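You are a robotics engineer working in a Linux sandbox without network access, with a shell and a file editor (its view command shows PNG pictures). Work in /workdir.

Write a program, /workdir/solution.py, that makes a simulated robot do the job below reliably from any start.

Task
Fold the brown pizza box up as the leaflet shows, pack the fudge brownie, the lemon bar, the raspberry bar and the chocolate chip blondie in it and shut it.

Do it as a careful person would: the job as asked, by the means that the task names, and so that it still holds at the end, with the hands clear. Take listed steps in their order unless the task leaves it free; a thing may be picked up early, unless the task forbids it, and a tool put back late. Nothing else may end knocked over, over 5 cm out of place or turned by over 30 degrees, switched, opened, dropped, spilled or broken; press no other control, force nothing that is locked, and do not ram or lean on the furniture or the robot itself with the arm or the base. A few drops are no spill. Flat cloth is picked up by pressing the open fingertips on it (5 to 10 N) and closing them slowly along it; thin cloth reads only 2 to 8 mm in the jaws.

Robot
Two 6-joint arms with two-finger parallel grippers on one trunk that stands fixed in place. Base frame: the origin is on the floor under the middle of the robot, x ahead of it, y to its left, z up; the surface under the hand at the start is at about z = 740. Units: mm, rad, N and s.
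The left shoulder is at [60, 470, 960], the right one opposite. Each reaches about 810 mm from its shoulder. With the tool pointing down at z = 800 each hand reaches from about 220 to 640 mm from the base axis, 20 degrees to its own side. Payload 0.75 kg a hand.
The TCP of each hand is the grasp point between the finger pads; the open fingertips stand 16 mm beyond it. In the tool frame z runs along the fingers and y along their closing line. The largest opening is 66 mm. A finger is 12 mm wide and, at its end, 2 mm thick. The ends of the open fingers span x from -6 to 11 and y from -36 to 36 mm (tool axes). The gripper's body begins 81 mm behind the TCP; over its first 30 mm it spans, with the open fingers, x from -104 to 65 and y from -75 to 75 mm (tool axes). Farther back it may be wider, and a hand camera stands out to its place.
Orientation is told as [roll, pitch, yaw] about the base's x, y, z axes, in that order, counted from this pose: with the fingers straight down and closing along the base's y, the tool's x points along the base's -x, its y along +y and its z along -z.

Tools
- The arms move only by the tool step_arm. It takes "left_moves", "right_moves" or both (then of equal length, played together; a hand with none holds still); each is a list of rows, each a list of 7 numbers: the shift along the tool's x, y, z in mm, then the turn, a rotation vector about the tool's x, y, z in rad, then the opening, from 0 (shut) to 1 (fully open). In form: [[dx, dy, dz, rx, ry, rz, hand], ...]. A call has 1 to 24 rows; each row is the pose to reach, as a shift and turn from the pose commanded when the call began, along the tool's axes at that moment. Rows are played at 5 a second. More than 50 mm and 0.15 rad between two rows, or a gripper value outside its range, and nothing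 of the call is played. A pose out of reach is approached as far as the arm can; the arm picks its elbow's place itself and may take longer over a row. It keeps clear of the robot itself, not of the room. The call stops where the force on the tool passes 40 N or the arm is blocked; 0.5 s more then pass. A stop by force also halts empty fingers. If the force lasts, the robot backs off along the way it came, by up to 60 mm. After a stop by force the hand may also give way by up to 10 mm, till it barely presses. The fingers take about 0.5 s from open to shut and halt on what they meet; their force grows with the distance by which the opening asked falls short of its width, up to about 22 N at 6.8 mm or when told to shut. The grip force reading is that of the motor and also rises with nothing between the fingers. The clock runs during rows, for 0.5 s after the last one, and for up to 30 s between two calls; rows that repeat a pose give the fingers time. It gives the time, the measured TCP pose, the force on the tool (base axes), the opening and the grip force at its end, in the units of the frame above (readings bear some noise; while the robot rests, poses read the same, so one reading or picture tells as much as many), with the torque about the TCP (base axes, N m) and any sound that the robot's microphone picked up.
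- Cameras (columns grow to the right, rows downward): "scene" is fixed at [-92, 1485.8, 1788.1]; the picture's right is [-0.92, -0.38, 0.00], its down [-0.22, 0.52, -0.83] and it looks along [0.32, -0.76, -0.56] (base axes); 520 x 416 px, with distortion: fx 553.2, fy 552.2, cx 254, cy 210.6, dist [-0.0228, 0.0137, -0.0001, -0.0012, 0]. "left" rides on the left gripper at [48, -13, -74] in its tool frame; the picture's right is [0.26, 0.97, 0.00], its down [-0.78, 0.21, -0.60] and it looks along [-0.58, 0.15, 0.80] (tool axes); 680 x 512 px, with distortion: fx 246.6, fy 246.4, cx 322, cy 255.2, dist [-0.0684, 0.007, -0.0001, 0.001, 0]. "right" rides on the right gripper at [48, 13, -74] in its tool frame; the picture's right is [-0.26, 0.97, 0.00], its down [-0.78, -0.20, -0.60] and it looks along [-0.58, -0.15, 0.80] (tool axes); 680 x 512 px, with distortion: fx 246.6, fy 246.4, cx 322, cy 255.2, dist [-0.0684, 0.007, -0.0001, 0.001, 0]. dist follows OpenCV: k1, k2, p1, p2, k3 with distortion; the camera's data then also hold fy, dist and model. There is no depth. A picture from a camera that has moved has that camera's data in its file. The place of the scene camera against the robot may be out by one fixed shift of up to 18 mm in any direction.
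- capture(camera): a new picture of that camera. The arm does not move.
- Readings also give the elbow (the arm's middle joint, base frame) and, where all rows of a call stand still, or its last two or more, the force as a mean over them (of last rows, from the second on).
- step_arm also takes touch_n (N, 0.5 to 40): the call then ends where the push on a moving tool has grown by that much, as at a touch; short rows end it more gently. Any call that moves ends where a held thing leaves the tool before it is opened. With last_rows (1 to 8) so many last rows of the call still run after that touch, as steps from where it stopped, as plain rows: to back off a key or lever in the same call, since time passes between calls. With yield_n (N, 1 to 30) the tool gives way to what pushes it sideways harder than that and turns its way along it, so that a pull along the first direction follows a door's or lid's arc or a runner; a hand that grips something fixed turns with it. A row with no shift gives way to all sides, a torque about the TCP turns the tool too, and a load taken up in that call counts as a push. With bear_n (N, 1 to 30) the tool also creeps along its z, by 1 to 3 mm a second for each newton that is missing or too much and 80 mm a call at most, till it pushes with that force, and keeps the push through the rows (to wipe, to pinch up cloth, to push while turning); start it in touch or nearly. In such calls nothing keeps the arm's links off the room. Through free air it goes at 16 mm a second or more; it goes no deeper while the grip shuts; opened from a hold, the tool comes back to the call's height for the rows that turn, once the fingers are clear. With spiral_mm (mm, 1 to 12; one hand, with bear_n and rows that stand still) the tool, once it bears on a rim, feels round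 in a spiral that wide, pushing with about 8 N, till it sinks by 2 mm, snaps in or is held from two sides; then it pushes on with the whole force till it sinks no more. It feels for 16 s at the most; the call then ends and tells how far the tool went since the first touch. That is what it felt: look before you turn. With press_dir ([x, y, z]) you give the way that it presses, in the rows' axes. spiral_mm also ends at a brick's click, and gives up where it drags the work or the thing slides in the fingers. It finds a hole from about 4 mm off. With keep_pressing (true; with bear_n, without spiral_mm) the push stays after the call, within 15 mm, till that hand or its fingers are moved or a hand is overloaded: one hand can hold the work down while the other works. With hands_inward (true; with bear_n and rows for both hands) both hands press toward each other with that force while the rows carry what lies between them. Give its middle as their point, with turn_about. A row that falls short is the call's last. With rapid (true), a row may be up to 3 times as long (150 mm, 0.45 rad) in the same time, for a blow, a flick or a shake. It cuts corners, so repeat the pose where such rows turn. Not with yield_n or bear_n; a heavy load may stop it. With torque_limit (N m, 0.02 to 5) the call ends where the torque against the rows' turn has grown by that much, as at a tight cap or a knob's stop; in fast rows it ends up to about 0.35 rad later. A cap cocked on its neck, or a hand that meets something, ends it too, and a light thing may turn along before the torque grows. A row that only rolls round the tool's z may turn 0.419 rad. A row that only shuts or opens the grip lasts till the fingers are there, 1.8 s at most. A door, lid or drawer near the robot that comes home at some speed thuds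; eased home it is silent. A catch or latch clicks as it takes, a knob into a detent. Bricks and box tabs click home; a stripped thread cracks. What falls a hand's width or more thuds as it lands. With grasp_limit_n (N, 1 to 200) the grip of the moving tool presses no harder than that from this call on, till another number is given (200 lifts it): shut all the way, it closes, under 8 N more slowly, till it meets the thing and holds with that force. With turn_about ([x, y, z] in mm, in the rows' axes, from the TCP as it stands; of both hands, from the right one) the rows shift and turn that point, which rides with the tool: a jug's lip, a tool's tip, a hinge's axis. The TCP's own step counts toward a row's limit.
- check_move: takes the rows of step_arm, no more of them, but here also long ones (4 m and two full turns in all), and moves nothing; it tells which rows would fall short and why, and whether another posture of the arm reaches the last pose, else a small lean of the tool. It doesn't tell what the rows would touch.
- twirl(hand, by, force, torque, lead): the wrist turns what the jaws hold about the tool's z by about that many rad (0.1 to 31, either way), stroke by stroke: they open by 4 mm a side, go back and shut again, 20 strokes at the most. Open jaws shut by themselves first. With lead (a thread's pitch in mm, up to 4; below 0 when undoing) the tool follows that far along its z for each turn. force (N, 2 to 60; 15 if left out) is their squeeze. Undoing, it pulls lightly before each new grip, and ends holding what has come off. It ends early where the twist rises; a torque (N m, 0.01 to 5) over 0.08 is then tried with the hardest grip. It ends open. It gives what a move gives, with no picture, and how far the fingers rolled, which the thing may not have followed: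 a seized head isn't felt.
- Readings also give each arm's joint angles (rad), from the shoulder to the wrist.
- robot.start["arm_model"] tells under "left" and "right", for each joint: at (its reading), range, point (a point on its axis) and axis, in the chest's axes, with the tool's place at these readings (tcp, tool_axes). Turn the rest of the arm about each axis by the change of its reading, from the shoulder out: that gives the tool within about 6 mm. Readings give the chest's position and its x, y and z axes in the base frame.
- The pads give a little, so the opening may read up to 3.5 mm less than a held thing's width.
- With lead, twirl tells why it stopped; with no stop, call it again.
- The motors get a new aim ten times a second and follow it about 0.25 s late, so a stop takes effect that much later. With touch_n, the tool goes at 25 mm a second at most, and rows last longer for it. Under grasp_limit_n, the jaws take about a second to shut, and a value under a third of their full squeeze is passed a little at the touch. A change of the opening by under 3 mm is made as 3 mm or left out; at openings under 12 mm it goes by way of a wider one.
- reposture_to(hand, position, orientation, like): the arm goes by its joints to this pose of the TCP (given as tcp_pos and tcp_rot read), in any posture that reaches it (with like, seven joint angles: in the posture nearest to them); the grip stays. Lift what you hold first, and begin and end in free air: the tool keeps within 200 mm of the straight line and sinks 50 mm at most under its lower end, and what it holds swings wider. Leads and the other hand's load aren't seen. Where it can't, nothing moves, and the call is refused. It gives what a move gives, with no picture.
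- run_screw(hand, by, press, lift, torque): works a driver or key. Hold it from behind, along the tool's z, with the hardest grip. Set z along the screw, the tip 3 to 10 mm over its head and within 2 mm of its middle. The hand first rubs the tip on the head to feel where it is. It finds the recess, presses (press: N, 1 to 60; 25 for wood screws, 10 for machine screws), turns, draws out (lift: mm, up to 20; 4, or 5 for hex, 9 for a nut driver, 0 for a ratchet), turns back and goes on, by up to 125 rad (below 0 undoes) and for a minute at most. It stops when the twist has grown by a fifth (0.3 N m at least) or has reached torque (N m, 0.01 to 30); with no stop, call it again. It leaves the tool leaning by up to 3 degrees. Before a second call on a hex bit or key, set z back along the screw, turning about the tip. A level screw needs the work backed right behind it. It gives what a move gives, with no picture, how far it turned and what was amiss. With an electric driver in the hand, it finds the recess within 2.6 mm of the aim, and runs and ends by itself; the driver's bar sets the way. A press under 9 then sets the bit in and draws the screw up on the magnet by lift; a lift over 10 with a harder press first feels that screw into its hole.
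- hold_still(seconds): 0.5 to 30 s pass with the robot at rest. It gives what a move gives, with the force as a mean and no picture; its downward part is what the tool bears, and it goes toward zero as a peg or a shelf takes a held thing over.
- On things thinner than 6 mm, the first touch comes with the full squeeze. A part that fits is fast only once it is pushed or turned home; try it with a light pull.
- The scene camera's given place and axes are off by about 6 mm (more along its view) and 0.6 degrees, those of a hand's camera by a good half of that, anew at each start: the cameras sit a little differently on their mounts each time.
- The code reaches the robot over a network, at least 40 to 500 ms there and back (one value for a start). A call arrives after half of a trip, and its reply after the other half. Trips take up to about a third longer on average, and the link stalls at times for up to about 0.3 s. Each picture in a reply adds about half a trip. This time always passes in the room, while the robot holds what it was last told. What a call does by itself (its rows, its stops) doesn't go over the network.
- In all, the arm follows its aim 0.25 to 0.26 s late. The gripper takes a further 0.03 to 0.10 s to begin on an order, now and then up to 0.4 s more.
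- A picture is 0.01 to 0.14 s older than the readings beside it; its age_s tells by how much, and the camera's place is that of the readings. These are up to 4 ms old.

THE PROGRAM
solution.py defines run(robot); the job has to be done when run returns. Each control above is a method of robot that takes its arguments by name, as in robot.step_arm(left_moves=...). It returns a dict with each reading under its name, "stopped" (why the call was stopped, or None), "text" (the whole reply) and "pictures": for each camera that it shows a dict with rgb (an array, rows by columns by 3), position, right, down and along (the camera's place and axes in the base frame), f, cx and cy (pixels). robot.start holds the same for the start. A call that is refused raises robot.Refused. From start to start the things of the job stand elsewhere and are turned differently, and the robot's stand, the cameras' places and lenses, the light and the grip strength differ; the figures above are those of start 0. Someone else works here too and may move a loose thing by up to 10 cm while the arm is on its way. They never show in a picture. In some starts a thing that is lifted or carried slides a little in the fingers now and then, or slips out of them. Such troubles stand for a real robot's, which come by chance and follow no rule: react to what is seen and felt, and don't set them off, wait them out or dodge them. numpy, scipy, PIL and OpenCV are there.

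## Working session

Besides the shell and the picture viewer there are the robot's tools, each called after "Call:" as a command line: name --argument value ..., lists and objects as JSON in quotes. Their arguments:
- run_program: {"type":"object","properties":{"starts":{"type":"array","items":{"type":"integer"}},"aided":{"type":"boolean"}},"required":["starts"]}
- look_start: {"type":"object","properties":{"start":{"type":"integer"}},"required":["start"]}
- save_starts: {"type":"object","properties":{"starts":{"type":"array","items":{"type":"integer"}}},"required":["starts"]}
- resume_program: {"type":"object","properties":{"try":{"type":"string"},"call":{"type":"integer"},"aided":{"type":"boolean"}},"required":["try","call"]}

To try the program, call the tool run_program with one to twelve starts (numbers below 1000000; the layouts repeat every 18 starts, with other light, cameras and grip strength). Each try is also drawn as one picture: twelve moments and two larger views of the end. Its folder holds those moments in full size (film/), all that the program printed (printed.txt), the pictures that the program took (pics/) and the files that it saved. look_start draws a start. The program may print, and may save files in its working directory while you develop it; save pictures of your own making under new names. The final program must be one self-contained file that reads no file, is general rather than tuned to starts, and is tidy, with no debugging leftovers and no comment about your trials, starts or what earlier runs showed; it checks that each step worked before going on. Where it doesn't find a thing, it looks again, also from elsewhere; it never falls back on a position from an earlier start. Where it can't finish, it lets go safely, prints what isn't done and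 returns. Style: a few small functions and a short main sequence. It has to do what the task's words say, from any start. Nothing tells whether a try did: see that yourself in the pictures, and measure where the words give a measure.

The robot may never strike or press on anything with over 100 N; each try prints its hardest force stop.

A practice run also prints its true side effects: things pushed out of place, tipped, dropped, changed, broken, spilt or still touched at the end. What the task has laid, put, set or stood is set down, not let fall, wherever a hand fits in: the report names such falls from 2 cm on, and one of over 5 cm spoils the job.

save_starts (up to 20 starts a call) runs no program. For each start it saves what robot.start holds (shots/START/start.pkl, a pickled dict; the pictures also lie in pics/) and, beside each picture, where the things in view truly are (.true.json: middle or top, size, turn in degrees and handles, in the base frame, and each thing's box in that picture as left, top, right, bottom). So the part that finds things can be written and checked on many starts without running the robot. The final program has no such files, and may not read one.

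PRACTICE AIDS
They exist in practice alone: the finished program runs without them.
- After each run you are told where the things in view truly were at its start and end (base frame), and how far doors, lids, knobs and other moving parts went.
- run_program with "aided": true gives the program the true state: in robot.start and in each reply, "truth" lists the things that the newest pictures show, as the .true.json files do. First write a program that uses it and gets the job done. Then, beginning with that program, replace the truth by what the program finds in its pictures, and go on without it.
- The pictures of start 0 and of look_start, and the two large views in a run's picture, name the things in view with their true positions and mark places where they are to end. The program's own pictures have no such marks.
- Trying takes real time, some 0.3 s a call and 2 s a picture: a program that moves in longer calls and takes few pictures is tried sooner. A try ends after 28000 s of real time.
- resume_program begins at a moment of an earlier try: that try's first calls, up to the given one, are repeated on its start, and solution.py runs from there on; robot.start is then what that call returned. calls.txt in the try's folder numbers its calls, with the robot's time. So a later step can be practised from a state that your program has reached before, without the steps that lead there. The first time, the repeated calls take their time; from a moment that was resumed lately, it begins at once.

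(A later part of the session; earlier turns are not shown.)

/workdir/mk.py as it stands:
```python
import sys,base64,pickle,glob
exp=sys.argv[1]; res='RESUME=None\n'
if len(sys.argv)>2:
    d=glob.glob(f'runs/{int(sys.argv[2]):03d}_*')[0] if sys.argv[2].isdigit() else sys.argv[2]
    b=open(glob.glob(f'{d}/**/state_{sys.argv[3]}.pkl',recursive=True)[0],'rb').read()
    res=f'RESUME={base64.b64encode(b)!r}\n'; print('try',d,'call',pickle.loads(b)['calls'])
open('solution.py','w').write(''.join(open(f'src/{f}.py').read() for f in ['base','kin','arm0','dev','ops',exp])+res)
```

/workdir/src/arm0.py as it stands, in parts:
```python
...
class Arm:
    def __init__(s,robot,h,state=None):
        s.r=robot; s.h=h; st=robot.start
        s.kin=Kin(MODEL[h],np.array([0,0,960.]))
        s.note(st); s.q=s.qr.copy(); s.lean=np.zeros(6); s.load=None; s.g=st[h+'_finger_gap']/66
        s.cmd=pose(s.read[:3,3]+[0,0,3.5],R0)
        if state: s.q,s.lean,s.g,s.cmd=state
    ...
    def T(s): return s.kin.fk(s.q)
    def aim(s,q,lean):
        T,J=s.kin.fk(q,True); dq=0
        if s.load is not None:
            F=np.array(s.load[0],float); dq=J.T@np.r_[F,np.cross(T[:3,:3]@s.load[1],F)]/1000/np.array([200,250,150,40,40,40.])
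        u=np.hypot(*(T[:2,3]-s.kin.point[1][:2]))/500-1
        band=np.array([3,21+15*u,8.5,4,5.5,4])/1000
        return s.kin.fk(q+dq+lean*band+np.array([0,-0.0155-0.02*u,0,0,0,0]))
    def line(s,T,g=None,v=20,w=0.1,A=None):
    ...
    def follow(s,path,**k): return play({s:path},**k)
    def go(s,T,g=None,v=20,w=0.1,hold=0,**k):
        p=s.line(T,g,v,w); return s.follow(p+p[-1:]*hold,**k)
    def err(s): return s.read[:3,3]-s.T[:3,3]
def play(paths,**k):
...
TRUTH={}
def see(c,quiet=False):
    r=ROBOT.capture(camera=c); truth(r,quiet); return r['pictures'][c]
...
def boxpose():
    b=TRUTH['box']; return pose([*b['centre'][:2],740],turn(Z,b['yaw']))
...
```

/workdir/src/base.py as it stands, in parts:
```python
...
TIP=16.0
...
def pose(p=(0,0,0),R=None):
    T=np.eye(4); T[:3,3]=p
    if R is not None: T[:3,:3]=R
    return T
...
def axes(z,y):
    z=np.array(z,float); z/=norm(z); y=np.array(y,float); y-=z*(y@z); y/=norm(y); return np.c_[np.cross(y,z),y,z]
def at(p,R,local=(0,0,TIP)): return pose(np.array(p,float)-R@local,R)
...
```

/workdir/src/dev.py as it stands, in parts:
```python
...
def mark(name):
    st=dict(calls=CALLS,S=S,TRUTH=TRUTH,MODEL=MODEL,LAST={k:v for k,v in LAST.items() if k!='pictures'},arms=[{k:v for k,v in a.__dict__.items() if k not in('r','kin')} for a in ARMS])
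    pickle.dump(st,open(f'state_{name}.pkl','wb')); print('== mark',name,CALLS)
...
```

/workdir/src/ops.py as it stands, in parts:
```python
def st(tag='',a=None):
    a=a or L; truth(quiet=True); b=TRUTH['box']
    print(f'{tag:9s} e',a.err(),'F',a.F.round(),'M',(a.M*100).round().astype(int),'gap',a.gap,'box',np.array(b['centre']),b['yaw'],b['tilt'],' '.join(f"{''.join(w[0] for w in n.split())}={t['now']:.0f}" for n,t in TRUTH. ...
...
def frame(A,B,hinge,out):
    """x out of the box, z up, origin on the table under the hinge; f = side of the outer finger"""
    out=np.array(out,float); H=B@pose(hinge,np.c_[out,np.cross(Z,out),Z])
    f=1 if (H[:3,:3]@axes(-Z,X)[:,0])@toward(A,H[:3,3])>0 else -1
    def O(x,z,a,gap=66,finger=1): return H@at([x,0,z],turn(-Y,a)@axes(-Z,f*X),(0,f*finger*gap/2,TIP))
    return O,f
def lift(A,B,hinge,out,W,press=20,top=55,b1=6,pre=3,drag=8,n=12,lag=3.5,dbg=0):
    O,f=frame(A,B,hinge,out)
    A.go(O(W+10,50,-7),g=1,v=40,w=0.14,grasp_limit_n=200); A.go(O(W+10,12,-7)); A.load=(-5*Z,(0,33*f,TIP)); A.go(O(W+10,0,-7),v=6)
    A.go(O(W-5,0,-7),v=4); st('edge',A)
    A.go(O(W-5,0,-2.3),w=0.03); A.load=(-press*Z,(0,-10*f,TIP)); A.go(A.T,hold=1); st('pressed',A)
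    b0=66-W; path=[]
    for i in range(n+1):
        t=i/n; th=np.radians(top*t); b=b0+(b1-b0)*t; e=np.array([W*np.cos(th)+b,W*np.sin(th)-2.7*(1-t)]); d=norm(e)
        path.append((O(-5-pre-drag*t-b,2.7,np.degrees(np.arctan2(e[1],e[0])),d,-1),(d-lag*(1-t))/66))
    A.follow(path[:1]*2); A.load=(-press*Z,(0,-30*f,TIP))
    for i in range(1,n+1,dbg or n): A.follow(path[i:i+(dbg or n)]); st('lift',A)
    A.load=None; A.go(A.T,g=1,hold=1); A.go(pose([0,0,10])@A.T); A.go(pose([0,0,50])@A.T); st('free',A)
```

```bash
cd /workdir
python - <<'E'
s=open('/workdir/src/arm0.py').read()
s=s.replace("s.load=None; s.g=st","s.load=None; s.bias=np.zeros(6); s.g=st")
s=s.replace("band=np.array([3,21+15*u,8.5,4,5.5,4])/1000","band=np.array([1.8,20.5+15*u,7.2,3,3.5,2.2])/1000")
s=s.replace("q+dq+lean*band","q+dq+s.bias+lean*band")
s=s.replace("    def err(s):","""    def learn(s): s.bias=s.bias+s.q-s.qr; s.q=s.qr.copy()
    def air(s,T,g=None,**k):
        s.load=None; s.go(T,g,**{'v':40,'w':0.14,**k}); s.learn()
    def touch(s,T,depth=5):
        s.go(pose([0,0,-depth])@T,v=4); dz=s.read[2,3]-T[2,3]; s.q=s.qr.copy(); return dz
    def err(s):""")
open('/workdir/src/arm0.py','w').write(s)
s=open('/workdir/src/ops.py').read()
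s=s[:s.index('def lift')]+'''def jaws(W,th,b,a=None):
    th=np.radians(th); e=np.array([W*np.cos(th)+1.35*np.sin(th)+b,W*np.sin(th)-1.35*np.cos(th)-1.35])
    a=np.arctan2(e[1],e[0]) if a is None else np.radians(a)
    return np.degrees(a),e@[np.cos(a),np.sin(a)]
def lift(A,B,hinge,out,W,press=20,top=55,b1=7,pre=3,drag=8,n=12,lag=4,dbg=0):
    O,f=frame(A,B,hinge,out); ax=B[:3,:3]@np.cross(out,Z)
    A.air(O(W+8,60,-6),g=1,grasp_limit_n=200); see(A.h,True); A.air(O(W+8,15,-6)); A.air(O(W+8,6,-6),v=5)
    dz=A.touch(O(W+8,0,-6)); print('dz',dz)
    O,f=frame(A,pose([0,0,dz])@B,hinge,out)
    A.go(O(W-5,-0.5,-6),v=3); st('edge',A)
    A.load=(-press*Z,(0,-10*f,TIP))
    for a0 in (-3.3,-2.3,-1.3,-0.3,0.7):
        A.go(O(W-5,0,a0),hold=1); st('pressed',A)
        if A.M@ax<-0.2: break
    b0=66-W; path=[]
    for i in range(n+1):
        t=i/n; b=b0+(b1-b0)*t; a,d=jaws(W,top*t,b); x=-5-pre-drag*t-b
        path.append((O(x,2.7,a+a0+2.3,d,-1),(d-lag*(1-t))/66))
    A.follow(path[:1]*2); st('shut',A); A.load=(-press*Z,(0,-30*f,TIP))
    for i in range(1,n+1,dbg or n): A.follow(path[i:i+(dbg or n)]); st('lift',A)
    A.load=(-8*Z,(0,-30*f,TIP))
    A.follow([(O(x,2.7,a+(5-a)*t,d+(66-d)*t,-1),(d+(66-d)*t)/66) for t in np.linspace(0.1,1,10)]); st('back',A)
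    A.load=None; A.go(pose([0,0,10])@A.T); A.air(pose([0,0,50])@A.T); st('free',A)
def fold(A,B,hinge,out,W,th0,top=112,press=18,b=15,dbg=0):
    O,f=frame(A,B,hinge,out)
    A.air(O(-b,60,4,66,-1),g=1); see(A.h,True); A.air(O(-b,12,4,66,-1)); dz=A.touch(O(-b,2.7,4,66,-1)); print('dz',dz)
    O,f=frame(A,pose([0,0,dz])@B,hinge,out)
    A.load=(-press*Z,(0,-30*f,TIP)); A.go(A.T,hold=1)
    path=[]
    for th in np.arange(top,th0,-5)[::-1]:
        a,d=jaws(W,th,b,max(4,th-90+3)); path.append((O(-b,2.7,a,d,-1),min(1,d/66)))
    for i in range(0,len(path),dbg or 99): A.follow(path[i:i+(dbg or 99)]); st('fold',A)
    A.load=(-8*Z,(0,-10*f,TIP))
    A.follow([(O(-b,2.7,a+(0-a)*t,d+(45-d)*t,-1),(d+(45-d)*t)/66) for t in np.linspace(0.2,1,5)]); st('back',A)
    A.load=None; A.go(pose([0,0,10])@A.T); A.air(pose([0,0,70])@A.T); st('free',A)
'''
open('/workdir/src/ops.py','w').write(s)
E
cat > src/e2.py <<'E'
def main():
    see('left'); R.go(pose([0,-120,0])@R.T,v=40)
    lift(L,boxpose(),[-91.4,40,0],-X,53,dbg=2); mark('p1')
    th=TRUTH['left side']['now']
    if th>20: fold(L,boxpose(),[-91.4,40,0],-X,53,th,dbg=3); see('left'); mark('f1')
E
python mk.py e2
```

```text
(no output)
```

Call:
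run_program --starts '[0]' --aided true

```text
start 0: the program ran to its end; ended at 28 s after 21 calls; force stops 0; side effects: none; picture: runs/019_start0/film.png
truly, at the start (base frame, mm): brown pizza box middle [458.0, 199.0, 741.0], turned 17.0 degrees; fudge brownie middle [595.0, -283.0, 754.0], turned 74.0 degrees; brown pizza box inside top [457.0, 201.0, 743.0], turned 17.0 degrees; lemon bar middle [619.0, -213.0, 754.0], turned 72.0 degrees; raspberry bar middle [491.0, -247.0, 754.0], turned 70.0 degrees; chocolate chip blondie middle [515.0, -177.0, 754.0], turned 68.0 degrees; brown pizza box left front ear middle [380.0, 48.0, 741.0], turned to -0.0 degrees (shut 90.0, open 0.0); brown pizza box left side middle [345.0, 165.0, 741.0], turned to 0.0 degrees (shut 90.0, open 0.0); brown pizza box front wall middle [493.0, 81.0, 741.0], turned to -0.0 degrees (shut 90.0, open 0.0); brown pizza box left back ear middle [309.0, 282.0, 741.0], turned to 0.0 degrees (shut 90.0, open 0.0); brown pizza box wall top middle [502.0, 52.0, 741.0], turned to -0.0 degrees (shut 90.0, open 0.0); brown pizza box inner wall middle [510.0, 24.0, 741.0], turned to -0.0 degrees (shut 90.0, open 0.0); air vent middle [360.0, -395.0, 751.0], turned -90.0 degrees; bottle collar middle [450.0, -395.0, 752.0], turned -90.0 degrees; small baking sheet middle [555.0, -230.0, 746.0], turned 71.0 degrees; brown pizza box back wall middle [422.0, 317.0, 741.0], turned to -0.0 degrees (shut 90.0, open 0.0)
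truly, at the end (base frame, mm): brown pizza box middle [468.0, 203.0, 742.0], turned 17.0 degrees; fudge brownie middle [595.0, -283.0, 754.0], turned 74.0 degrees; brown pizza box inside top [467.0, 205.0, 743.0], turned 17.0 degrees; lemon bar middle [619.0, -213.0, 754.0], turned 72.0 degrees; raspberry bar middle [491.0, -247.0, 754.0], turned 70.0 degrees; chocolate chip blondie middle [515.0, -177.0, 754.0], turned 68.0 degrees; brown pizza box left side middle [356.0, 169.0, 749.0], turned to 15.9 degrees (shut 90.0, open 0.0); brown pizza box left back ear middle [320.0, 286.0, 749.0], turned to 0.0 degrees (shut 90.0, open 0.0); brown pizza box back wall middle [431.0, 321.0, 741.0], turned to -0.0 degrees (shut 90.0, open 0.0); brown pizza box left front ear middle [392.0, 52.0, 749.0], turned to 0.0 degrees (shut 90.0, open 0.0); brown pizza box front wall middle [504.0, 86.0, 742.0], turned to 0.1 degrees (shut 90.0, open 0.0); brown pizza box left lid wing middle [292.0, 405.0, 742.0], turned to 0.0 degrees (shut 90.0, open 0.0); brown pizza box wall top middle [513.0, 57.0, 742.0], turned to -0.0 degrees (shut 90.0, open 0.0); brown pizza box lid middle [396.0, 434.0, 741.0], turned to 0.0 degrees (shut 90.0, open 0.0); brown pizza box right side middle [581.0, 238.0, 742.0], turned to 0.0 degrees (shut 90.0, open 0.0); brown pizza box right back ear middle [544.0, 355.0, 742.0], turned to 0.0 degrees (shut 90.0, open 0.0)
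truly, parts that move: brown pizza box left front ear turns from 90 (shut) to 0 (open) degrees: -0 at the start, -0 to -0 on the way, 0 at the end; brown pizza box left side turns from 90 (shut) to 0 (open) degrees: 0 at the start, 0 to 37.7 on the way, 15.9 at the end; brown pizza box front wall turns from 90 (shut) to 0 (open) degrees: -0 at the start, -0 to 0.1 on the way, 0.1 at the end; brown pizza box left back ear turns from 90 (shut) to 0 (open) degrees: 0 at the start, 0 to 0 on the way, 0 at the end; brown pizza box wall top turns from 90 (shut) to 0 (open) degrees: -0 at the start, -0 to -0 on the way, -0 at the end; brown pizza box inner wall turns from 90 (shut) to 0 (open) degrees: -0 at the start, -0 to -0 on the way, -0 at the end; brown pizza box back wall turns from 90 (shut) to 0 (open) degrees: -0 at the start, -0 to 0.2 on the way, -0 at the end; brown pizza box left lid wing turns from 90 (shut) to 0 (open) degrees: 0 at the start, 0 to 0 on the way, 0 at the end
  box [458.0, 199.0, 741.0] 17.0 tilt 0 {}
  box [458.0, 199.0, 741.0] 17.0 tilt 0 {}
dz -0.46178961372493177
edge      e [ 0.3 -2.8  0.8] F [-4.  2.  3.] M [-5 -1 -1] gap 66.0 box [462. 201. 742.] 17.0 0 
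pressed   e [ 0.6 -2.1  0.1] F [ 4. -3. 17.] M [-18  36  14] gap 64.8 box [463. 201. 742.] 17.0 0 
pressed   e [ 0.5 -1.9  0.2] F [ 3. -3. 18.] M [-3 -2 19] gap 64.8 box [463. 201. 741.] 17.0 0 
pressed   e [-0.7 -1.5  0.9] F [-1. -0. 20.] M [ 22 -71  -8] gap 66.0 box [463. 201. 741.] 17.0 0 
shut      e [-3.  -2.1 -0.1] F [-1. -1. 20.] M [ 20 -67  -3] gap 64.2 box [462. 201. 741.] 17.0 0 
lift      e [-3.6 -2.7  0. ] F [-4. -2. 20.] M [ 26 -85  -5] gap 63.9 box [462. 201. 741.] 17.0 0 ls=9
lift      e [-4.4 -3.2  0.4] F [-6. -2. 22.] M [ 30 -82  -5] gap 63.1 box [462. 201. 741.] 17.0 0 ls=19
lift      e [-4.7 -3.4  0.7] F [-9.  1. 27.] M [ 32 -72  -7] gap 62.1 box [462. 201. 741.] 17.0 0 ls=28
lift      e [-5.5 -3.9  1.1] F [-14.   2.  30.] M [ 16 -56  -3] gap 61.0 box [463. 201. 741.] 17.0 0 ls=38
lift      e [-1.4 -4.1 -0.6] F [-12.   3.  31.] M [ 24 -25   0] gap 52.4 box [464. 201. 741.] 17.0 0 ls=16
lift      e [-0.9 -4.6 -1.6] F [-16.   4.  34.] M [ 9  3 20] gap 49.3 box [464. 201. 741.] 17.0 0 ls=16
back      e [ 0.1 -2.   0.5] F [ 3. -3.  6.] M [ 12 -14   0] gap 65.7 box [468. 203. 741.] 17.0 0 ls=16
free      e [ 0. -0. -0.] F [ 0.  0. -2.] M [-6 -9  0] gap 66.0 box [468. 203. 742.] 17.0 0 ls=16
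== mark p1 21
```

```bash
cd /workdir; cat >> src/ops.py <<'E'
def raise2(A,B,hinge,out,W,th0,top=70,press=15,pre=3,drag=5,n=12,lag=3.5,dbg=0,a0=1):
    O,f=frame(A,B,hinge,out); c,s_=np.cos(np.radians(th0)),np.sin(np.radians(th0)); e=W*c+1.35*s_; h=W*s_
    z=min(9,0.5*h)
    A.air(O(e+8,70,a0),g=1); see(A.h,True); A.air(O(e+8,z+10,a0)); A.air(O(e+8,z,a0),v=5); A.go(O(e-4,z,a0),v=4); st('edge',A)
    b=66-e; dz=A.touch(O(-4-b,2.7,a0,66,-1)); print('dz',dz)
    O,f=frame(A,pose([0,0,dz])@B,hinge,out)
    A.load=(-press*Z,(0,-30*f,TIP)); A.go(A.T,hold=1); st('pressed',A)
    depth=h-2.7-66*np.sin(np.radians(a0)); path=[]
    for i in range(n+1):
        t=i/n; a,d=jaws(W,th0+(top-th0)*t,b); a-=np.degrees(np.arcsin(depth/d)); d=np.sqrt(d*d-depth*depth); x=-4-pre-drag*t-b
        path.append((O(x,2.7,a,d,-1),min(1,(d-lag+press*np.sin(np.radians(a))/6.4)/66)))
    print([round(g*66,1) for _,g in path[::2]],a)
    A.follow(path[:1]*2); st('shut',A)
    for i in range(1,n+1,dbg or n): A.follow(path[i:i+(dbg or n)]); st('lift',A)
    A.load=(-8*Z,(0,-30*f,TIP))
    A.follow([(O(x,2.7,a+(5-a)*t,d+(66-d)*t,-1),(d+(66-d)*t)/66) for t in np.linspace(0.1,1,10)]); st('back',A)
    A.load=None; A.go(pose([0,0,10])@A.T); A.air(pose([0,0,50])@A.T); st('free',A)
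E
cat > src/e2.py <<'E'
def main():
    raise2(L,boxpose(),[-91.4,40,0],-X,53,TRUTH['left side']['now'],dbg=2); mark('p2')
    th=TRUTH['left side']['now']
    if th>30: fold(L,boxpose(),[-91.4,40,0],-X,53,th,dbg=3,b=15); see('left'); mark('f1')
E
python mk.py e2 19 p1
```

```text
try runs/019_start0 call 21
```

Call:
resume_program --try "runs/019_start0" --call 21 --aided true

```text
start 0: the program ran to its end; ended at 50 s after 17 calls; force stops 0; side effects: none; picture: runs/020_start0/film.png
truly, at the start (base frame, mm): brown pizza box middle [458.0, 199.0, 741.0], turned 17.0 degrees; fudge brownie middle [595.0, -283.0, 754.0], turned 74.0 degrees; brown pizza box inside top [457.0, 201.0, 743.0], turned 17.0 degrees; lemon bar middle [619.0, -213.0, 754.0], turned 72.0 degrees; raspberry bar middle [491.0, -247.0, 754.0], turned 70.0 degrees; chocolate chip blondie middle [515.0, -177.0, 754.0], turned 68.0 degrees; brown pizza box left front ear middle [380.0, 48.0, 741.0], turned to -0.0 degrees (shut 90.0, open 0.0); brown pizza box left side middle [345.0, 165.0, 741.0], turned to 0.0 degrees (shut 90.0, open 0.0); brown pizza box front wall middle [493.0, 81.0, 741.0], turned to -0.0 degrees (shut 90.0, open 0.0); brown pizza box left back ear middle [309.0, 282.0, 741.0], turned to 0.0 degrees (shut 90.0, open 0.0); brown pizza box wall top middle [502.0, 52.0, 741.0], turned to -0.0 degrees (shut 90.0, open 0.0); brown pizza box inner wall middle [510.0, 24.0, 741.0], turned to -0.0 degrees (shut 90.0, open 0.0); air vent middle [360.0, -395.0, 751.0], turned -90.0 degrees; bottle collar middle [450.0, -395.0, 752.0], turned -90.0 degrees; small baking sheet middle [555.0, -230.0, 746.0], turned 71.0 degrees; brown pizza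 box back wall middle [422.0, 317.0, 741.0], turned to -0.0 degrees (shut 90.0, open 0.0)
truly, at the end (base frame, mm): brown pizza box middle [491.0, 209.0, 742.0], turned 16.0 degrees; fudge brownie middle [595.0, -283.0, 754.0], turned 74.0 degrees; brown pizza box inside top [490.0, 211.0, 743.0], turned 16.0 degrees; lemon bar middle [619.0, -213.0, 754.0], turned 72.0 degrees; raspberry bar middle [491.0, -247.0, 754.0], turned 70.0 degrees; chocolate chip blondie middle [515.0, -177.0, 754.0], turned 68.0 degrees; brown pizza box left side middle [381.0, 177.0, 755.0], turned to 29.9 degrees (shut 90.0, open 0.0); brown pizza box left back ear middle [346.0, 295.0, 755.0], turned to 0.0 degrees (shut 90.0, open 0.0); brown pizza box back wall middle [456.0, 328.0, 741.0], turned to -0.0 degrees (shut 90.0, open 0.0); brown pizza box left front ear middle [416.0, 60.0, 755.0], turned to 0.0 degrees (shut 90.0, open 0.0); brown pizza box front wall middle [526.0, 91.0, 742.0], turned to 0.1 degrees (shut 90.0, open 0.0); brown pizza box left lid wing middle [318.0, 414.0, 742.0], turned to 0.0 degrees (shut 90.0, open 0.0); brown pizza box wall top middle [534.0, 63.0, 742.0], turned to -0.0 degrees (shut 90.0, open 0.0); brown pizza box lid middle [423.0, 441.0, 741.0], turned to 0.0 degrees (shut 90.0, open 0.0); brown pizza box right side middle [604.0, 243.0, 742.0], turned to 0.0 degrees (shut 90.0, open 0.0); brown pizza box right back ear middle [569.0, 360.0, 742.0], turned to 0.0 degrees (shut 90.0, open 0.0)
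truly, parts that move: brown pizza box left front ear turns from 90 (shut) to 0 (open) degrees: -0 at the start, -0 to -0 on the way, 0 at the end; brown pizza box left side turns from 90 (shut) to 0 (open) degrees: 0 at the start, 0 to 61 on the way, 29.9 at the end; brown pizza box front wall turns from 90 (shut) to 0 (open) degrees: -0 at the start, -0 to 0.1 on the way, 0.1 at the end; brown pizza box left back ear turns from 90 (shut) to 0 (open) degrees: 0 at the start, 0 to 0 on the way, 0 at the end; brown pizza box wall top turns from 90 (shut) to 0 (open) degrees: -0 at the start, -0 to -0 on the way, -0 at the end; brown pizza box inner wall turns from 90 (shut) to 0 (open) degrees: -0 at the start, -0 to -0 on the way, -0 at the end; brown pizza box back wall turns from 90 (shut) to 0 (open) degrees: -0 at the start, -0 to 0.2 on the way, -0 at the end; brown pizza box left lid wing turns from 90 (shut) to 0 (open) degrees: 0 at the start, 0 to 0 on the way, 0 at the end
edge      e [-0.3 -0.8 -0.2] F [-2.  2.  0.] M [-7 -9  3] gap 66.0 box [471. 205. 742.] 18.0 0 ls=16
dz -0.3734925349326659
pressed   e [ 0.2 -0.  -0.1] F [-1. -1. 20.] M [ 16 -69   5] gap 65.7 box [474. 205. 741.] 18.0 0 ls=15
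[np.float64(62.7), np.float64(62.3), np.float64(61.5), np.float64(60.5), np.float64(59.2), np.float64(57.7), np.float64(56.0)] 44.197085704586776
shut      e [-0.2 -1.7  0.1] F [ 3. -4. 19.] M [ 26 -66  -4] gap 64.7 box [474. 205. 741.] 18.0 0 ls=16
lift      e [-2.2 -1.3  0.2] F [-2. -1. 17.] M [ 18 -69 -12] gap 63.8 box [473. 205. 741.] 18.0 0 ls=25
lift      e [-2.8 -1.8  0.4] F [-4. -0. 18.] M [ 12 -71  -8] gap 62.8 box [473. 205. 741.] 18.0 0 ls=34
lift      e [-3.6 -2.2  0.6] F [-6.  0. 20.] M [ 11 -66  -6] gap 61.3 box [473. 205. 741.] 18.0 0 ls=42
lift      e [-4.5 -2.6  0.5] F [-10.   1.  23.] M [ 10 -60  -4] gap 59.8 box [473. 205. 741.] 18.0 0 ls=51
lift      e [-4.3 -2.9  1. ] F [-13.   4.  27.] M [  2 -35 -12] gap 57.8 box [473. 205. 741.] 18.0 0 ls=61
lift      e [-2.3 -3.1 -0.7] F [-12.   3.  26.] M [13 -2  0] gap 50.8 box [488. 207. 741.] 16.0 0 ls=31
back      e [-2.2  0.7  0.6] F [ 3. -3.  6.] M [ 10 -14   0] gap 65.3 box [491. 209. 741.] 17.0 0 ls=30
free      e [ 0. -0. -0.] F [ 0.  0. -2.] M [-6 -9  1] gap 65.5 box [491. 209. 742.] 16.0 0 ls=30
== mark p2 38
```

```bash
cd /workdir; sed -i 's/    print(\[round(g\*66.*//' src/ops.py; cat > src/e2.py <<'E'
def main():
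    raise2(L,boxpose(),[-91.4,40,0],-X,53,TRUTH['left side']['now'],top=70,dbg=3); mark('p2')
    th=TRUTH['left side']['now']
    if th>30: fold(L,boxpose(),[-91.4,40,0],-X,53,th,dbg=2,b=18); see('left'); mark('f1')
    ROBOT.hold_still(seconds=30); see('left')
E
python mk.py e2 20 p2
```

```text
try runs/020_start0 call 38
```

Call:
resume_program --try "runs/020_start0" --call 38 --aided true

```text
start 0: the program ran to its end; ended at 122 s after 34 calls; force stops 0; side effects: none; picture: runs/021_start0/film.png
truly, at the start (base frame, mm): brown pizza box middle [458.0, 199.0, 741.0], turned 17.0 degrees; fudge brownie middle [595.0, -283.0, 754.0], turned 74.0 degrees; brown pizza box inside top [457.0, 201.0, 743.0], turned 17.0 degrees; lemon bar middle [619.0, -213.0, 754.0], turned 72.0 degrees; raspberry bar middle [491.0, -247.0, 754.0], turned 70.0 degrees; chocolate chip blondie middle [515.0, -177.0, 754.0], turned 68.0 degrees; brown pizza box left front ear middle [380.0, 48.0, 741.0], turned to -0.0 degrees (shut 90.0, open 0.0); brown pizza box left side middle [345.0, 165.0, 741.0], turned to 0.0 degrees (shut 90.0, open 0.0); brown pizza box front wall middle [493.0, 81.0, 741.0], turned to -0.0 degrees (shut 90.0, open 0.0); brown pizza box left back ear middle [309.0, 282.0, 741.0], turned to 0.0 degrees (shut 90.0, open 0.0); brown pizza box wall top middle [502.0, 52.0, 741.0], turned to -0.0 degrees (shut 90.0, open 0.0); brown pizza box inner wall middle [510.0, 24.0, 741.0], turned to -0.0 degrees (shut 90.0, open 0.0); air vent middle [360.0, -395.0, 751.0], turned -90.0 degrees; bottle collar middle [450.0, -395.0, 752.0], turned -90.0 degrees; small baking sheet middle [555.0, -230.0, 746.0], turned 71.0 degrees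; brown pizza box back wall middle [422.0, 317.0, 741.0], turned to -0.0 degrees (shut 90.0, open 0.0)
truly, at the end (base frame, mm): brown pizza box middle [514.0, 214.0, 742.0], turned 16.0 degrees; fudge brownie middle [595.0, -283.0, 754.0], turned 74.0 degrees; brown pizza box inside top [513.0, 215.0, 743.0], turned 16.0 degrees; lemon bar middle [619.0, -213.0, 754.0], turned 72.0 degrees; raspberry bar middle [491.0, -247.0, 754.0], turned 70.0 degrees; chocolate chip blondie middle [515.0, -177.0, 754.0], turned 68.0 degrees; brown pizza box left side middle [408.0, 183.0, 761.0], turned to 46.3 degrees (shut 90.0, open 0.0); brown pizza box left back ear middle [374.0, 301.0, 761.0], turned to 0.0 degrees (shut 90.0, open 0.0); brown pizza box back wall middle [479.0, 332.0, 741.0], turned to -0.0 degrees (shut 90.0, open 0.0); brown pizza box left front ear middle [442.0, 65.0, 761.0], turned to 0.0 degrees (shut 90.0, open 0.0); brown pizza box front wall middle [548.0, 95.0, 742.0], turned to 0.1 degrees (shut 90.0, open 0.0); brown pizza box left lid wing middle [342.0, 418.0, 742.0], turned to 0.0 degrees (shut 90.0, open 0.0); brown pizza box wall top middle [556.0, 66.0, 742.0], turned to -0.0 degrees (shut 90.0, open 0.0); brown pizza box right side middle [627.0, 247.0, 742.0], turned to 0.1 degrees (shut 90.0, open 0.0); brown pizza box lid middle [446.0, 445.0, 741.0], turned to -0.0 degrees (shut 90.0, open 0.0); brown pizza box right back ear middle [593.0, 364.0, 742.0], turned to 0.0 degrees (shut 90.0, open 0.0)
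truly, parts that move: brown pizza box left front ear turns from 90 (shut) to 0 (open) degrees: -0 at the start, -0 to -0 on the way, 0 at the end; brown pizza box left side turns from 90 (shut) to 0 (open) degrees: 0 at the start, 0 to 92.8 on the way, 46.3 at the end; brown pizza box front wall turns from 90 (shut) to 0 (open) degrees: -0 at the start, -0 to 0.1 on the way, 0.1 at the end; brown pizza box left back ear turns from 90 (shut) to 0 (open) degrees: 0 at the start, 0 to 0 on the way, 0 at the end; brown pizza box wall top turns from 90 (shut) to 0 (open) degrees: -0 at the start, -0 to -0 on the way, -0 at the end; brown pizza box inner wall turns from 90 (shut) to 0 (open) degrees: -0 at the start, -0 to -0 on the way, -0 at the end; brown pizza box back wall turns from 90 (shut) to 0 (open) degrees: -0 at the start, -0 to 0.1 on the way, -0 at the end; brown pizza box left lid wing turns from 90 (shut) to 0 (open) degrees: 0 at the start, 0 to 0 on the way, 0 at the end
edge      e [-0.7  0.7 -0.3] F [-4.  2.  1.] M [-3 -9 -4] gap 65.6 box [493. 210. 741.] 17.0 0 ls=30
dz -0.27349253493264314
pressed   e [ 0.6  0.  -0.3] F [ 4. -3. 20.] M [ 39 -54 -10] gap 65.5 box [495. 210. 741.] 17.0 0 ls=30
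shut      e [-1.7  0.  -0.3] F [ 2. -2. 14.] M [ 13 -62 -12] gap 64.9 box [495. 210. 741.] 17.0 0 ls=30
lift      e [-3.8 -0.3 -0.1] F [-3. -0. 17.] M [ 10 -62 -22] gap 62.8 box [494. 211. 741.] 17.0 0 ls=40
lift      e [-4.5 -0.7  0.1] F [-6.  0. 19.] M [ 10 -56 -17] gap 60.4 box [494. 211. 741.] 17.0 0 ls=50
lift      e [-5.4 -1.6  0.3] F [-10.   2.  22.] M [  6 -53 -18] gap 57.5 box [494. 211. 741.] 17.0 0 ls=61
lift      e [-5.5 -2.2  0.3] F [-14.   3.  25.] M [ 19 -46   3] gap 54.5 box [495. 211. 741.] 17.0 0 ls=71
back      e [-3.4 -0.8  0.3] F [ 3. -4.  6.] M [13 -6  5] gap 63.7 box [500. 212. 741.] 17.0 0 ls=32
free      e [ 0. -0. -0.] F [-0. -0. -3.] M [-7 -6  4] gap 66.0 box [500. 213. 742.] 17.0 0 ls=32
== mark p2 53
dz -0.5629884377133294
fold      e [-1.6 -0.8  0.1] F [ 2. -1. 16.] M [  9 -64 -14] gap 61.4 box [501. 212. 741.] 17.0 0 ls=32
fold      e [-4.7 -1.5  0.5] F [-3. -0. 20.] M [ 12 -60  -7] gap 58.4 box [501. 212. 741.] 17.0 0 ls=33
fold      e [-8.5 -2.6  0.7] F [-7.  1. 24.] M [  9 -50   3] gap 53.4 box [502. 212. 741.] 17.0 0 ls=35
fold      e [-10.6  -3.    0.6] F [-9.  0. 25.] M [ 20 -46  11] gap 39.5 box [503. 213. 741.] 17.0 0 ls=48
fold      e [-10.6  -3.    0.7] F [-10.   1.  25.] M [  7 -42   5] gap 30.9 box [503. 213. 741.] 16.0 0 ls=59
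fold      e [-10.4  -2.9   0.6] F [-10.   1.  25.] M [ 21 -37   0] gap 22.3 box [503. 213. 741.] 16.0 0 ls=71
fold      e [-9.5 -3.   0.9] F [-13.   3.  28.] M [ 28 -22  -3] gap 20.2 box [503. 213. 741.] 16.0 0 ls=82
fold      e [-8.  -3.7  0.9] F [-15.   4.  29.] M [ 10 -19   7] gap 18.8 box [505. 212. 741.] 16.0 0 ls=93
back      e [ 1.1 -1.4  0.6] F [ 4. -4.  6.] M [  9 -13  -2] gap 45.1 box [514. 213. 741.] 16.0 0 ls=46
free      e [-0. -0. -0.] F [-1.  1. -2.] M [-6 -7  0] gap 44.7 box [514. 214. 742.] 16.0 0 ls=46
  box [514.0, 214.0, 742.0] 16.0 tilt 0 {'left side': 46.3}
== mark f1 70
  box [514.0, 214.0, 742.0] 16.0 tilt 0 {'left side': 46.3}
```

```bash
cd /workdir
cat > src/e2.py <<'E'
def main():
    B=boxpose(); O,f=frame(L,B,[-91.4,40,0],-X); A=L
    W=lambda th,r,mis=0: O(r*np.cos(np.radians(th)),1.35+r*np.sin(np.radians(th)),th-90+mis,0)
    th=46
    for top,dwell in ((90,0),(90,20),(120,0),(140,0)):
        O,f=frame(L,boxpose(),[-91.4,40,0],-X)
        A.air(W(th,80,10),g=0.6); A.air(W(th,20,10),v=10); A.go(W(th+5,20,5),g=0,hold=2); st('grasp')
        for t in np.linspace(th,top,4)[1:]: A.follow([(W(u,20),0) for u in np.linspace(t-(top-th)/3,t,5)[1:]]); st(f'{t:.0f}')
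        if dwell: ROBOT.hold_still(seconds=dwell)
        A.follow([(W(u,20),0) for u in np.linspace(top,0.66*(top-22)+8,8)]); st('back')
        A.go(A.T,g=0.6,hold=1); A.go(A.T@pose([0,0,-60])); st('free'); th=TRUTH['left side']['now']
    mark('g1')
E
python mk.py e2 21 f1
```

```text
try runs/021_start0 call 70
```

Call:
resume_program --try "runs/021_start0" --call 70 --aided true

```text
start 0: the program ran to its end; ended at 171 s after 37 calls; force stops 0; side effects: none; picture: runs/022_start0/film.png
truly, at the start (base frame, mm): brown pizza box middle [458.0, 199.0, 741.0], turned 17.0 degrees; fudge brownie middle [595.0, -283.0, 754.0], turned 74.0 degrees; brown pizza box inside top [457.0, 201.0, 743.0], turned 17.0 degrees; lemon bar middle [619.0, -213.0, 754.0], turned 72.0 degrees; raspberry bar middle [491.0, -247.0, 754.0], turned 70.0 degrees; chocolate chip blondie middle [515.0, -177.0, 754.0], turned 68.0 degrees; brown pizza box left front ear middle [380.0, 48.0, 741.0], turned to -0.0 degrees (shut 90.0, open 0.0); brown pizza box left side middle [345.0, 165.0, 741.0], turned to 0.0 degrees (shut 90.0, open 0.0); brown pizza box front wall middle [493.0, 81.0, 741.0], turned to -0.0 degrees (shut 90.0, open 0.0); brown pizza box left back ear middle [309.0, 282.0, 741.0], turned to 0.0 degrees (shut 90.0, open 0.0); brown pizza box wall top middle [502.0, 52.0, 741.0], turned to -0.0 degrees (shut 90.0, open 0.0); brown pizza box inner wall middle [510.0, 24.0, 741.0], turned to -0.0 degrees (shut 90.0, open 0.0); air vent middle [360.0, -395.0, 751.0], turned -90.0 degrees; bottle collar middle [450.0, -395.0, 752.0], turned -90.0 degrees; small baking sheet middle [555.0, -230.0, 746.0], turned 71.0 degrees; brown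 pizza box back wall middle [422.0, 317.0, 741.0], turned to -0.0 degrees (shut 90.0, open 0.0)
truly, at the end (base frame, mm): brown pizza box middle [518.0, 214.0, 742.0], turned 12.0 degrees; fudge brownie middle [595.0, -283.0, 754.0], turned 74.0 degrees; brown pizza box inside top [518.0, 215.0, 743.0], turned 12.0 degrees; lemon bar middle [619.0, -213.0, 754.0], turned 72.0 degrees; raspberry bar middle [491.0, -247.0, 754.0], turned 70.0 degrees; chocolate chip blondie middle [515.0, -177.0, 754.0], turned 68.0 degrees; brown pizza box left side middle [420.0, 192.0, 767.0], turned to 70.7 degrees (shut 90.0, open 0.0); brown pizza box left back ear middle [393.0, 312.0, 766.0], turned to -1.2 degrees (shut 90.0, open 0.0); brown pizza box back wall middle [491.0, 334.0, 742.0], turned to -0.0 degrees (shut 90.0, open 0.0); brown pizza box left front ear middle [446.0, 72.0, 766.0], turned to -1.2 degrees (shut 90.0, open 0.0); brown pizza box front wall middle [545.0, 93.0, 742.0], turned to 0.2 degrees (shut 90.0, open 0.0); brown pizza box left lid wing middle [360.0, 430.0, 742.0], turned to 0.0 degrees (shut 90.0, open 0.0); brown pizza box wall top middle [551.0, 64.0, 742.0], turned to -0.0 degrees (shut 90.0, open 0.0); brown pizza box right side middle [633.0, 239.0, 742.0], turned to 0.4 degrees (shut 90.0, open 0.0); brown pizza box lid middle [466.0, 449.0, 741.0], turned to 0.0 degrees (shut 90.0, open 0.0); brown pizza box right back ear middle [607.0, 359.0, 742.0], turned to 0.7 degrees (shut 90.0, open 0.0)
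truly, parts that move: brown pizza box left front ear turns from 90 (shut) to 0 (open) degrees: -0 at the start, -1.2 to -0 on the way, -1.2 at the end; brown pizza box left side turns from 90 (shut) to 0 (open) degrees: 0 at the start, 0 to 136.3 on the way, 70.7 at the end; brown pizza box front wall turns from 90 (shut) to 0 (open) degrees: -0 at the start, -0 to 0.6 on the way, 0.2 at the end; brown pizza box left back ear turns from 90 (shut) to 0 (open) degrees: 0 at the start, -1.2 to 0 on the way, -1.2 at the end; brown pizza box wall top turns from 90 (shut) to 0 (open) degrees: -0 at the start, -0 to -0 on the way, -0 at the end; brown pizza box inner wall turns from 90 (shut) to 0 (open) degrees: -0 at the start, -0 to -0 on the way, -0 at the end; brown pizza box back wall turns from 90 (shut) to 0 (open) degrees: -0 at the start, -0.5 to 0.4 on the way, -0 at the end; brown pizza box left lid wing turns from 90 (shut) to 0 (open) degrees: 0 at the start, 0 to 0 on the way, 0 at the end
 F [-0. -0. -2.] M [  3 -10  -2] gap 2.0 box [513. 211. 742.] 15.0 0 ls=60 rbe=1
75        e [ 0.2 -0.8 -0.2] F [-3.  2.  1.] M [-19 -21  -8] gap 2.1 box [515. 212. 742.] 15.0 0 ls=74 rbe=1
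90        e [0.4 0.5 0. ] F [-3.  1.  2.] M [ 17 -21  -7] gap 2.1 box [515. 213. 742.] 15.0 0 ls=87 rbe=1
back      e [ 0.4  0.  -0.1] F [ 0. -0.  1.] M [ 5 -1  0] gap 2.0 box [514. 211. 742.] 15.0 0 ls=53 rbe=1
free      e [ 1.3 -0.6 -1.2] F [ 2. -3. -3.] M [-9  5 -7] gap 40.0 box [514. 211. 742.] 15.0 0 ls=47 rbe=1
grasp     e [ 0.8 -0.5  0.3] F [-5.  4. 13.] M [ 12 -12  12] gap 2.3 box [514. 211. 741.] 15.0 0 ls=54 rbe=1
61        e [ 1.4 -1.5  0.4] F [-0. -0. -2.] M [ -5 -14  -4] gap 2.0 box [516. 210. 742.] 15.0 0 ls=60 rbe=1
76        e [ 1.5 -1.2  0.4] F [-4.  2.  2.] M [-16 -18  -7] gap 2.1 box [516. 210. 741.] 14.0 0 ls=74 rbe=1
90        e [ 1.8 -1.7  1. ] F [-4.  1.  3.] M [ -3 -25   1] gap 2.1 box [516. 210. 741.] 14.0 0 ls=88 rbe=1
back      e [1.8 0.8 0.4] F [-0. -0.  4.] M [6 1 5] gap 2.0 box [516. 211. 742.] 14.0 0 ls=53 rbe=1
free      e [-0.1 -1.  -1. ] F [ 2. -3. -2.] M [-9 -1 -6] gap 40.0 box [516. 211. 742.] 14.0 0 ls=49 rbe=1
grasp     e [ 1.5 -1.1  0.2] F [-2. -0.  3.] M [-8 -5  4] gap 2.1 box [516. 211. 741.] 14.0 0 ls=58 rbe=1
73        e [0.2 1.1 0. ] F [-2.  2.  1.] M [-14 -16  -9] gap 2.1 box [516. 212. 742.] 13.0 0 ls=71 rbe=1
96        e [0.2 0.8 0.5] F [-3.  1.  3.] M [ 23 -16 -10] gap 2.2 box [516. 213. 742.] 13.0 0 ls=94 rbe=1
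120       e [1.  0.2 0.9] F [-3.  0.  7.] M [ 17 -11 -18] gap 2.1 box [516. 213. 741.] 13.0 0 ls=118 rbe=1
back      e [1.7 2.3 0.2] F [ 3. -1.  1.] M [26  7  9] gap 2.0 box [517. 214. 742.] 13.0 0 ls=72 rbe=1
free      e [-0.9  1.8 -1.8] F [ 2. -2. -1.] M [-8 -7  1] gap 40.0 box [517. 213. 742.] 13.0 0 ls=60 rbe=1
grasp     e [ 1.4 -0.6 -0.6] F [-2.  1.  4.] M [  4 -14   6] gap 2.1 box [517. 213. 741.] 13.0 0 ls=68 rbe=1
87        e [0.3 0.7 0.1] F [-2.  2.  1.] M [-10 -18  -8] gap 2.0 box [518. 214. 742.] 12.0 0 ls=85 fw=1 rbe=1
113       e [ 0.9 -0.7  0.6] F [-4.  1.  5.] M [ 18 -13  -6] gap 2.1 box [518. 214. 741.] 12.0 0 ls=111 rbe=1
140       e [ 1.5 -0.8  1.7] F [-5.  3.  7.] M [ 12 -20 -12] gap 2.2 box [519. 213. 741.] 13.0 0 lfe=-1 ls=136 lbe=-1 rbe=1
back      e [ 1.2  0.8 -0.3] F [ 4. -2. -1.] M [21  9  1] gap 2.0 box [518. 214. 742.] 12.0 0 lfe=-1 ls=86 lbe=-1 rbe=1
free      e [ 1.2  1.  -2.8] F [-0.  1. -3.] M [ -3 -10  -2] gap 40.0 box [518. 214. 742.] 12.0 0 lfe=-1 ls=71 lbe=-1 rbe=1
== mark g1 107
```

```bash
cd /workdir
cat > src/e2.py <<'E'
def main():
    A=L
    W=lambda th,r,mis=0: O(r*np.cos(np.radians(th)),1.35+r*np.sin(np.radians(th)),th-90+mis,0)
    th=TRUTH['left side']['now']
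    for top,dwell in ((140,1),(140,2)):
        O,f=frame(L,boxpose(),[-91.4,40,0],-X)
        A.air(W(th,80),g=0.6); A.air(W(th,22),v=10); A.go(W(th,22),g=0,hold=2)
        A.follow([(W(u,22),0) for u in np.linspace(th,top,12)[1:]]); st('top')
        for i in range(dwell): ROBOT.hold_still(seconds=30)
        A.follow([(W(u,22),0) for u in np.linspace(top,th+10,8)]);
        A.go(A.T,g=0.6,hold=1); A.go(A.T@pose([0,0,-60])); st('free'); th=TRUTH['left side']['now']
    mark('g2')
    O,f=frame(L,boxpose(),[-91.4,40,0],-X); H=O(0,0,0,0)
    B=boxpose(); P=lambda th,r: B@at([-91.4-r*np.cos(np.radians(th)),40,1.35+r*np.sin(np.radians(th))],axes(-Z,-Y),(2.5,0,TIP))
    A.air(P(th,80),g=0); A.air(P(th,60)); A.go(P(th,48),v=4); st('press')
    for t0,t1 in ((th,100),(100,130),(130,155),(155,170)):
        A.follow([(P(u,47),0) for u in np.linspace(t0,t1,6)[1:]]); st(f'{t1}')
    A.follow([(P(u,56),0) for u in np.linspace(165,100,10)]); A.go(pose([0,0,50])@A.T); st('free'); mark('g3')
E
python mk.py e2 22 g1
```

```text
try runs/022_start0 call 107
```

Call:
resume_program --try "runs/022_start0" --call 107 --aided true

```text
start 0: the program ran to its end; ended at 307 s after 26 calls; force stops 0; side effects: none; picture: runs/023_start0/film.png
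truly, at the start (base frame, mm): brown pizza box middle [458.0, 199.0, 741.0], turned 17.0 degrees; fudge brownie middle [595.0, -283.0, 754.0], turned 74.0 degrees; brown pizza box inside top [457.0, 201.0, 743.0], turned 17.0 degrees; lemon bar middle [619.0, -213.0, 754.0], turned 72.0 degrees; raspberry bar middle [491.0, -247.0, 754.0], turned 70.0 degrees; chocolate chip blondie middle [515.0, -177.0, 754.0], turned 68.0 degrees; brown pizza box left front ear middle [380.0, 48.0, 741.0], turned to -0.0 degrees (shut 90.0, open 0.0); brown pizza box left side middle [345.0, 165.0, 741.0], turned to 0.0 degrees (shut 90.0, open 0.0); brown pizza box front wall middle [493.0, 81.0, 741.0], turned to -0.0 degrees (shut 90.0, open 0.0); brown pizza box left back ear middle [309.0, 282.0, 741.0], turned to 0.0 degrees (shut 90.0, open 0.0); brown pizza box wall top middle [502.0, 52.0, 741.0], turned to -0.0 degrees (shut 90.0, open 0.0); brown pizza box inner wall middle [510.0, 24.0, 741.0], turned to -0.0 degrees (shut 90.0, open 0.0); air vent middle [360.0, -395.0, 751.0], turned -90.0 degrees; bottle collar middle [450.0, -395.0, 752.0], turned -90.0 degrees; small baking sheet middle [555.0, -230.0, 746.0], turned 71.0 degrees; brown pizza box back wall middle [422.0, 317.0, 741.0], turned to -0.0 degrees (shut 90.0, open 0.0)
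truly, at the end (base frame, mm): brown pizza box middle [529.0, 214.0, 742.0], turned 11.0 degrees; fudge brownie middle [595.0, -283.0, 754.0], turned 74.0 degrees; brown pizza box inside top [528.0, 216.0, 743.0], turned 11.0 degrees; lemon bar middle [619.0, -213.0, 754.0], turned 72.0 degrees; raspberry bar middle [491.0, -247.0, 754.0], turned 70.0 degrees; chocolate chip blondie middle [515.0, -177.0, 754.0], turned 68.0 degrees; brown pizza box left side middle [437.0, 196.0, 768.0], turned to 85.9 degrees (shut 90.0, open 0.0); brown pizza box left back ear middle [408.0, 315.0, 768.0], turned to -9.8 degrees (shut 90.0, open 0.0); brown pizza box back wall middle [505.0, 335.0, 742.0], turned to 0.0 degrees (shut 90.0, open 0.0); brown pizza box left front ear middle [456.0, 75.0, 768.0], turned to -9.7 degrees (shut 90.0, open 0.0); brown pizza box front wall middle [553.0, 93.0, 742.0], turned to 0.0 degrees (shut 90.0, open 0.0); brown pizza box left lid wing middle [375.0, 433.0, 742.0], turned to 0.0 degrees (shut 90.0, open 0.0); brown pizza box right side middle [645.0, 237.0, 742.0], turned to 0.5 degrees (shut 90.0, open 0.0); brown pizza box wall top middle [559.0, 64.0, 742.0], turned to 0.0 degrees (shut 90.0, open 0.0); brown pizza box lid middle [482.0, 451.0, 741.0], turned to -0.0 degrees (shut 90.0, open 0.0); brown pizza box right back ear middle [621.0, 357.0, 742.0], turned to 0.7 degrees (shut 90.0, open 0.0)
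truly, parts that move: brown pizza box left front ear turns from 90 (shut) to 0 (open) degrees: -0 at the start, -22.2 to -0 on the way, -9.7 at the end; brown pizza box left side turns from 90 (shut) to 0 (open) degrees: 0 at the start, 0 to 147.5 on the way, 85.9 at the end; brown pizza box front wall turns from 90 (shut) to 0 (open) degrees: -0 at the start, -0 to 0.6 on the way, 0 at the end; brown pizza box left back ear turns from 90 (shut) to 0 (open) degrees: 0 at the start, -22.3 to 0 on the way, -9.8 at the end; brown pizza box wall top turns from 90 (shut) to 0 (open) degrees: -0 at the start, -0 to -0 on the way, 0 at the end; brown pizza box inner wall turns from 90 (shut) to 0 (open) degrees: -0 at the start, -0 to -0 on the way, -0 at the end; brown pizza box back wall turns from 90 (shut) to 0 (open) degrees: -0 at the start, -0.5 to 0.4 on the way, 0 at the end; brown pizza box left lid wing turns from 90 (shut) to 0 (open) degrees: 0 at the start, 0 to 0 on the way, 0 at the end
top       e [1.8 0.2 2. ] F [-4.  1.  8.] M [  8 -20 -18] gap 2.2 box [520. 214. 741.] 12.0 0 lfe=-2 ls=137 lbe=-2 rbe=1
free      e [ 0.9  1.7 -3.5] F [-2.  0. -3.] M [-7 -7 -1] gap 40.0 box [520. 214. 742.] 12.0 0 lfe=-1 ls=80 lbe=-1 rbe=1
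top       e [ 1.5 -1.8  2.2] F [-4.  1.  8.] M [ 10 -21 -14] gap 2.1 box [521. 213. 741.] 12.0 0 lfe=-2 ls=137 lbe=-2 rbe=1
free      e [-0.1  1.4 -2.5] F [-1.  0. -2.] M [-12  -6   0] gap 40.0 box [522. 214. 742.] 12.0 0 lfe=-1 ls=83 lbe=-1 rbe=1
== mark g2 124
press     e [1.8 1.1 4.7] F [-0.  1. 16.] M [ 9 10 -3] gap 0.0 box [522. 214. 741.] 12.0 0 lfe=-1 ls=84 lbe=-1 rbe=1
100       e [2.8 1.5 5.7] F [-4.  3.  7.] M [ -4 -10   5] gap 0.0 box [522. 214. 741.] 12.0 0 lfe=-1 ls=101 lbe=-1 rbe=1
130       e [4.1 1.7 6. ] F [-2.  3.  7.] M [-1 -7  2] gap 0.0 box [522. 214. 741.] 12.0 0 lfe=-1 ls=129 lbe=-1 rbe=1
155       e [ 5.  -1.3 13.8] F [-9.  5. 18.] M [ 2  4 -3] gap 0.0 box [526. 212. 741.] 12.0 0 lfe=-8 ls=142 lbe=-8 rbe=1
170       e [ 5.9 -2.2 21.1] F [-10.   6.  24.] M [16 27 -1] gap 0.0 box [527. 211. 741.] 12.0 0 lfe=-22 ls=148 lbe=-22 rbe=1
free      e [ 0.1  2.5 -1.2] F [-0.  0. -2.] M [-8 -4  3] gap 0.0 box [529. 214. 742.] 11.0 0 lfe=-10 ls=86 lbe=-10 rbe=1
== mark g3 133
```

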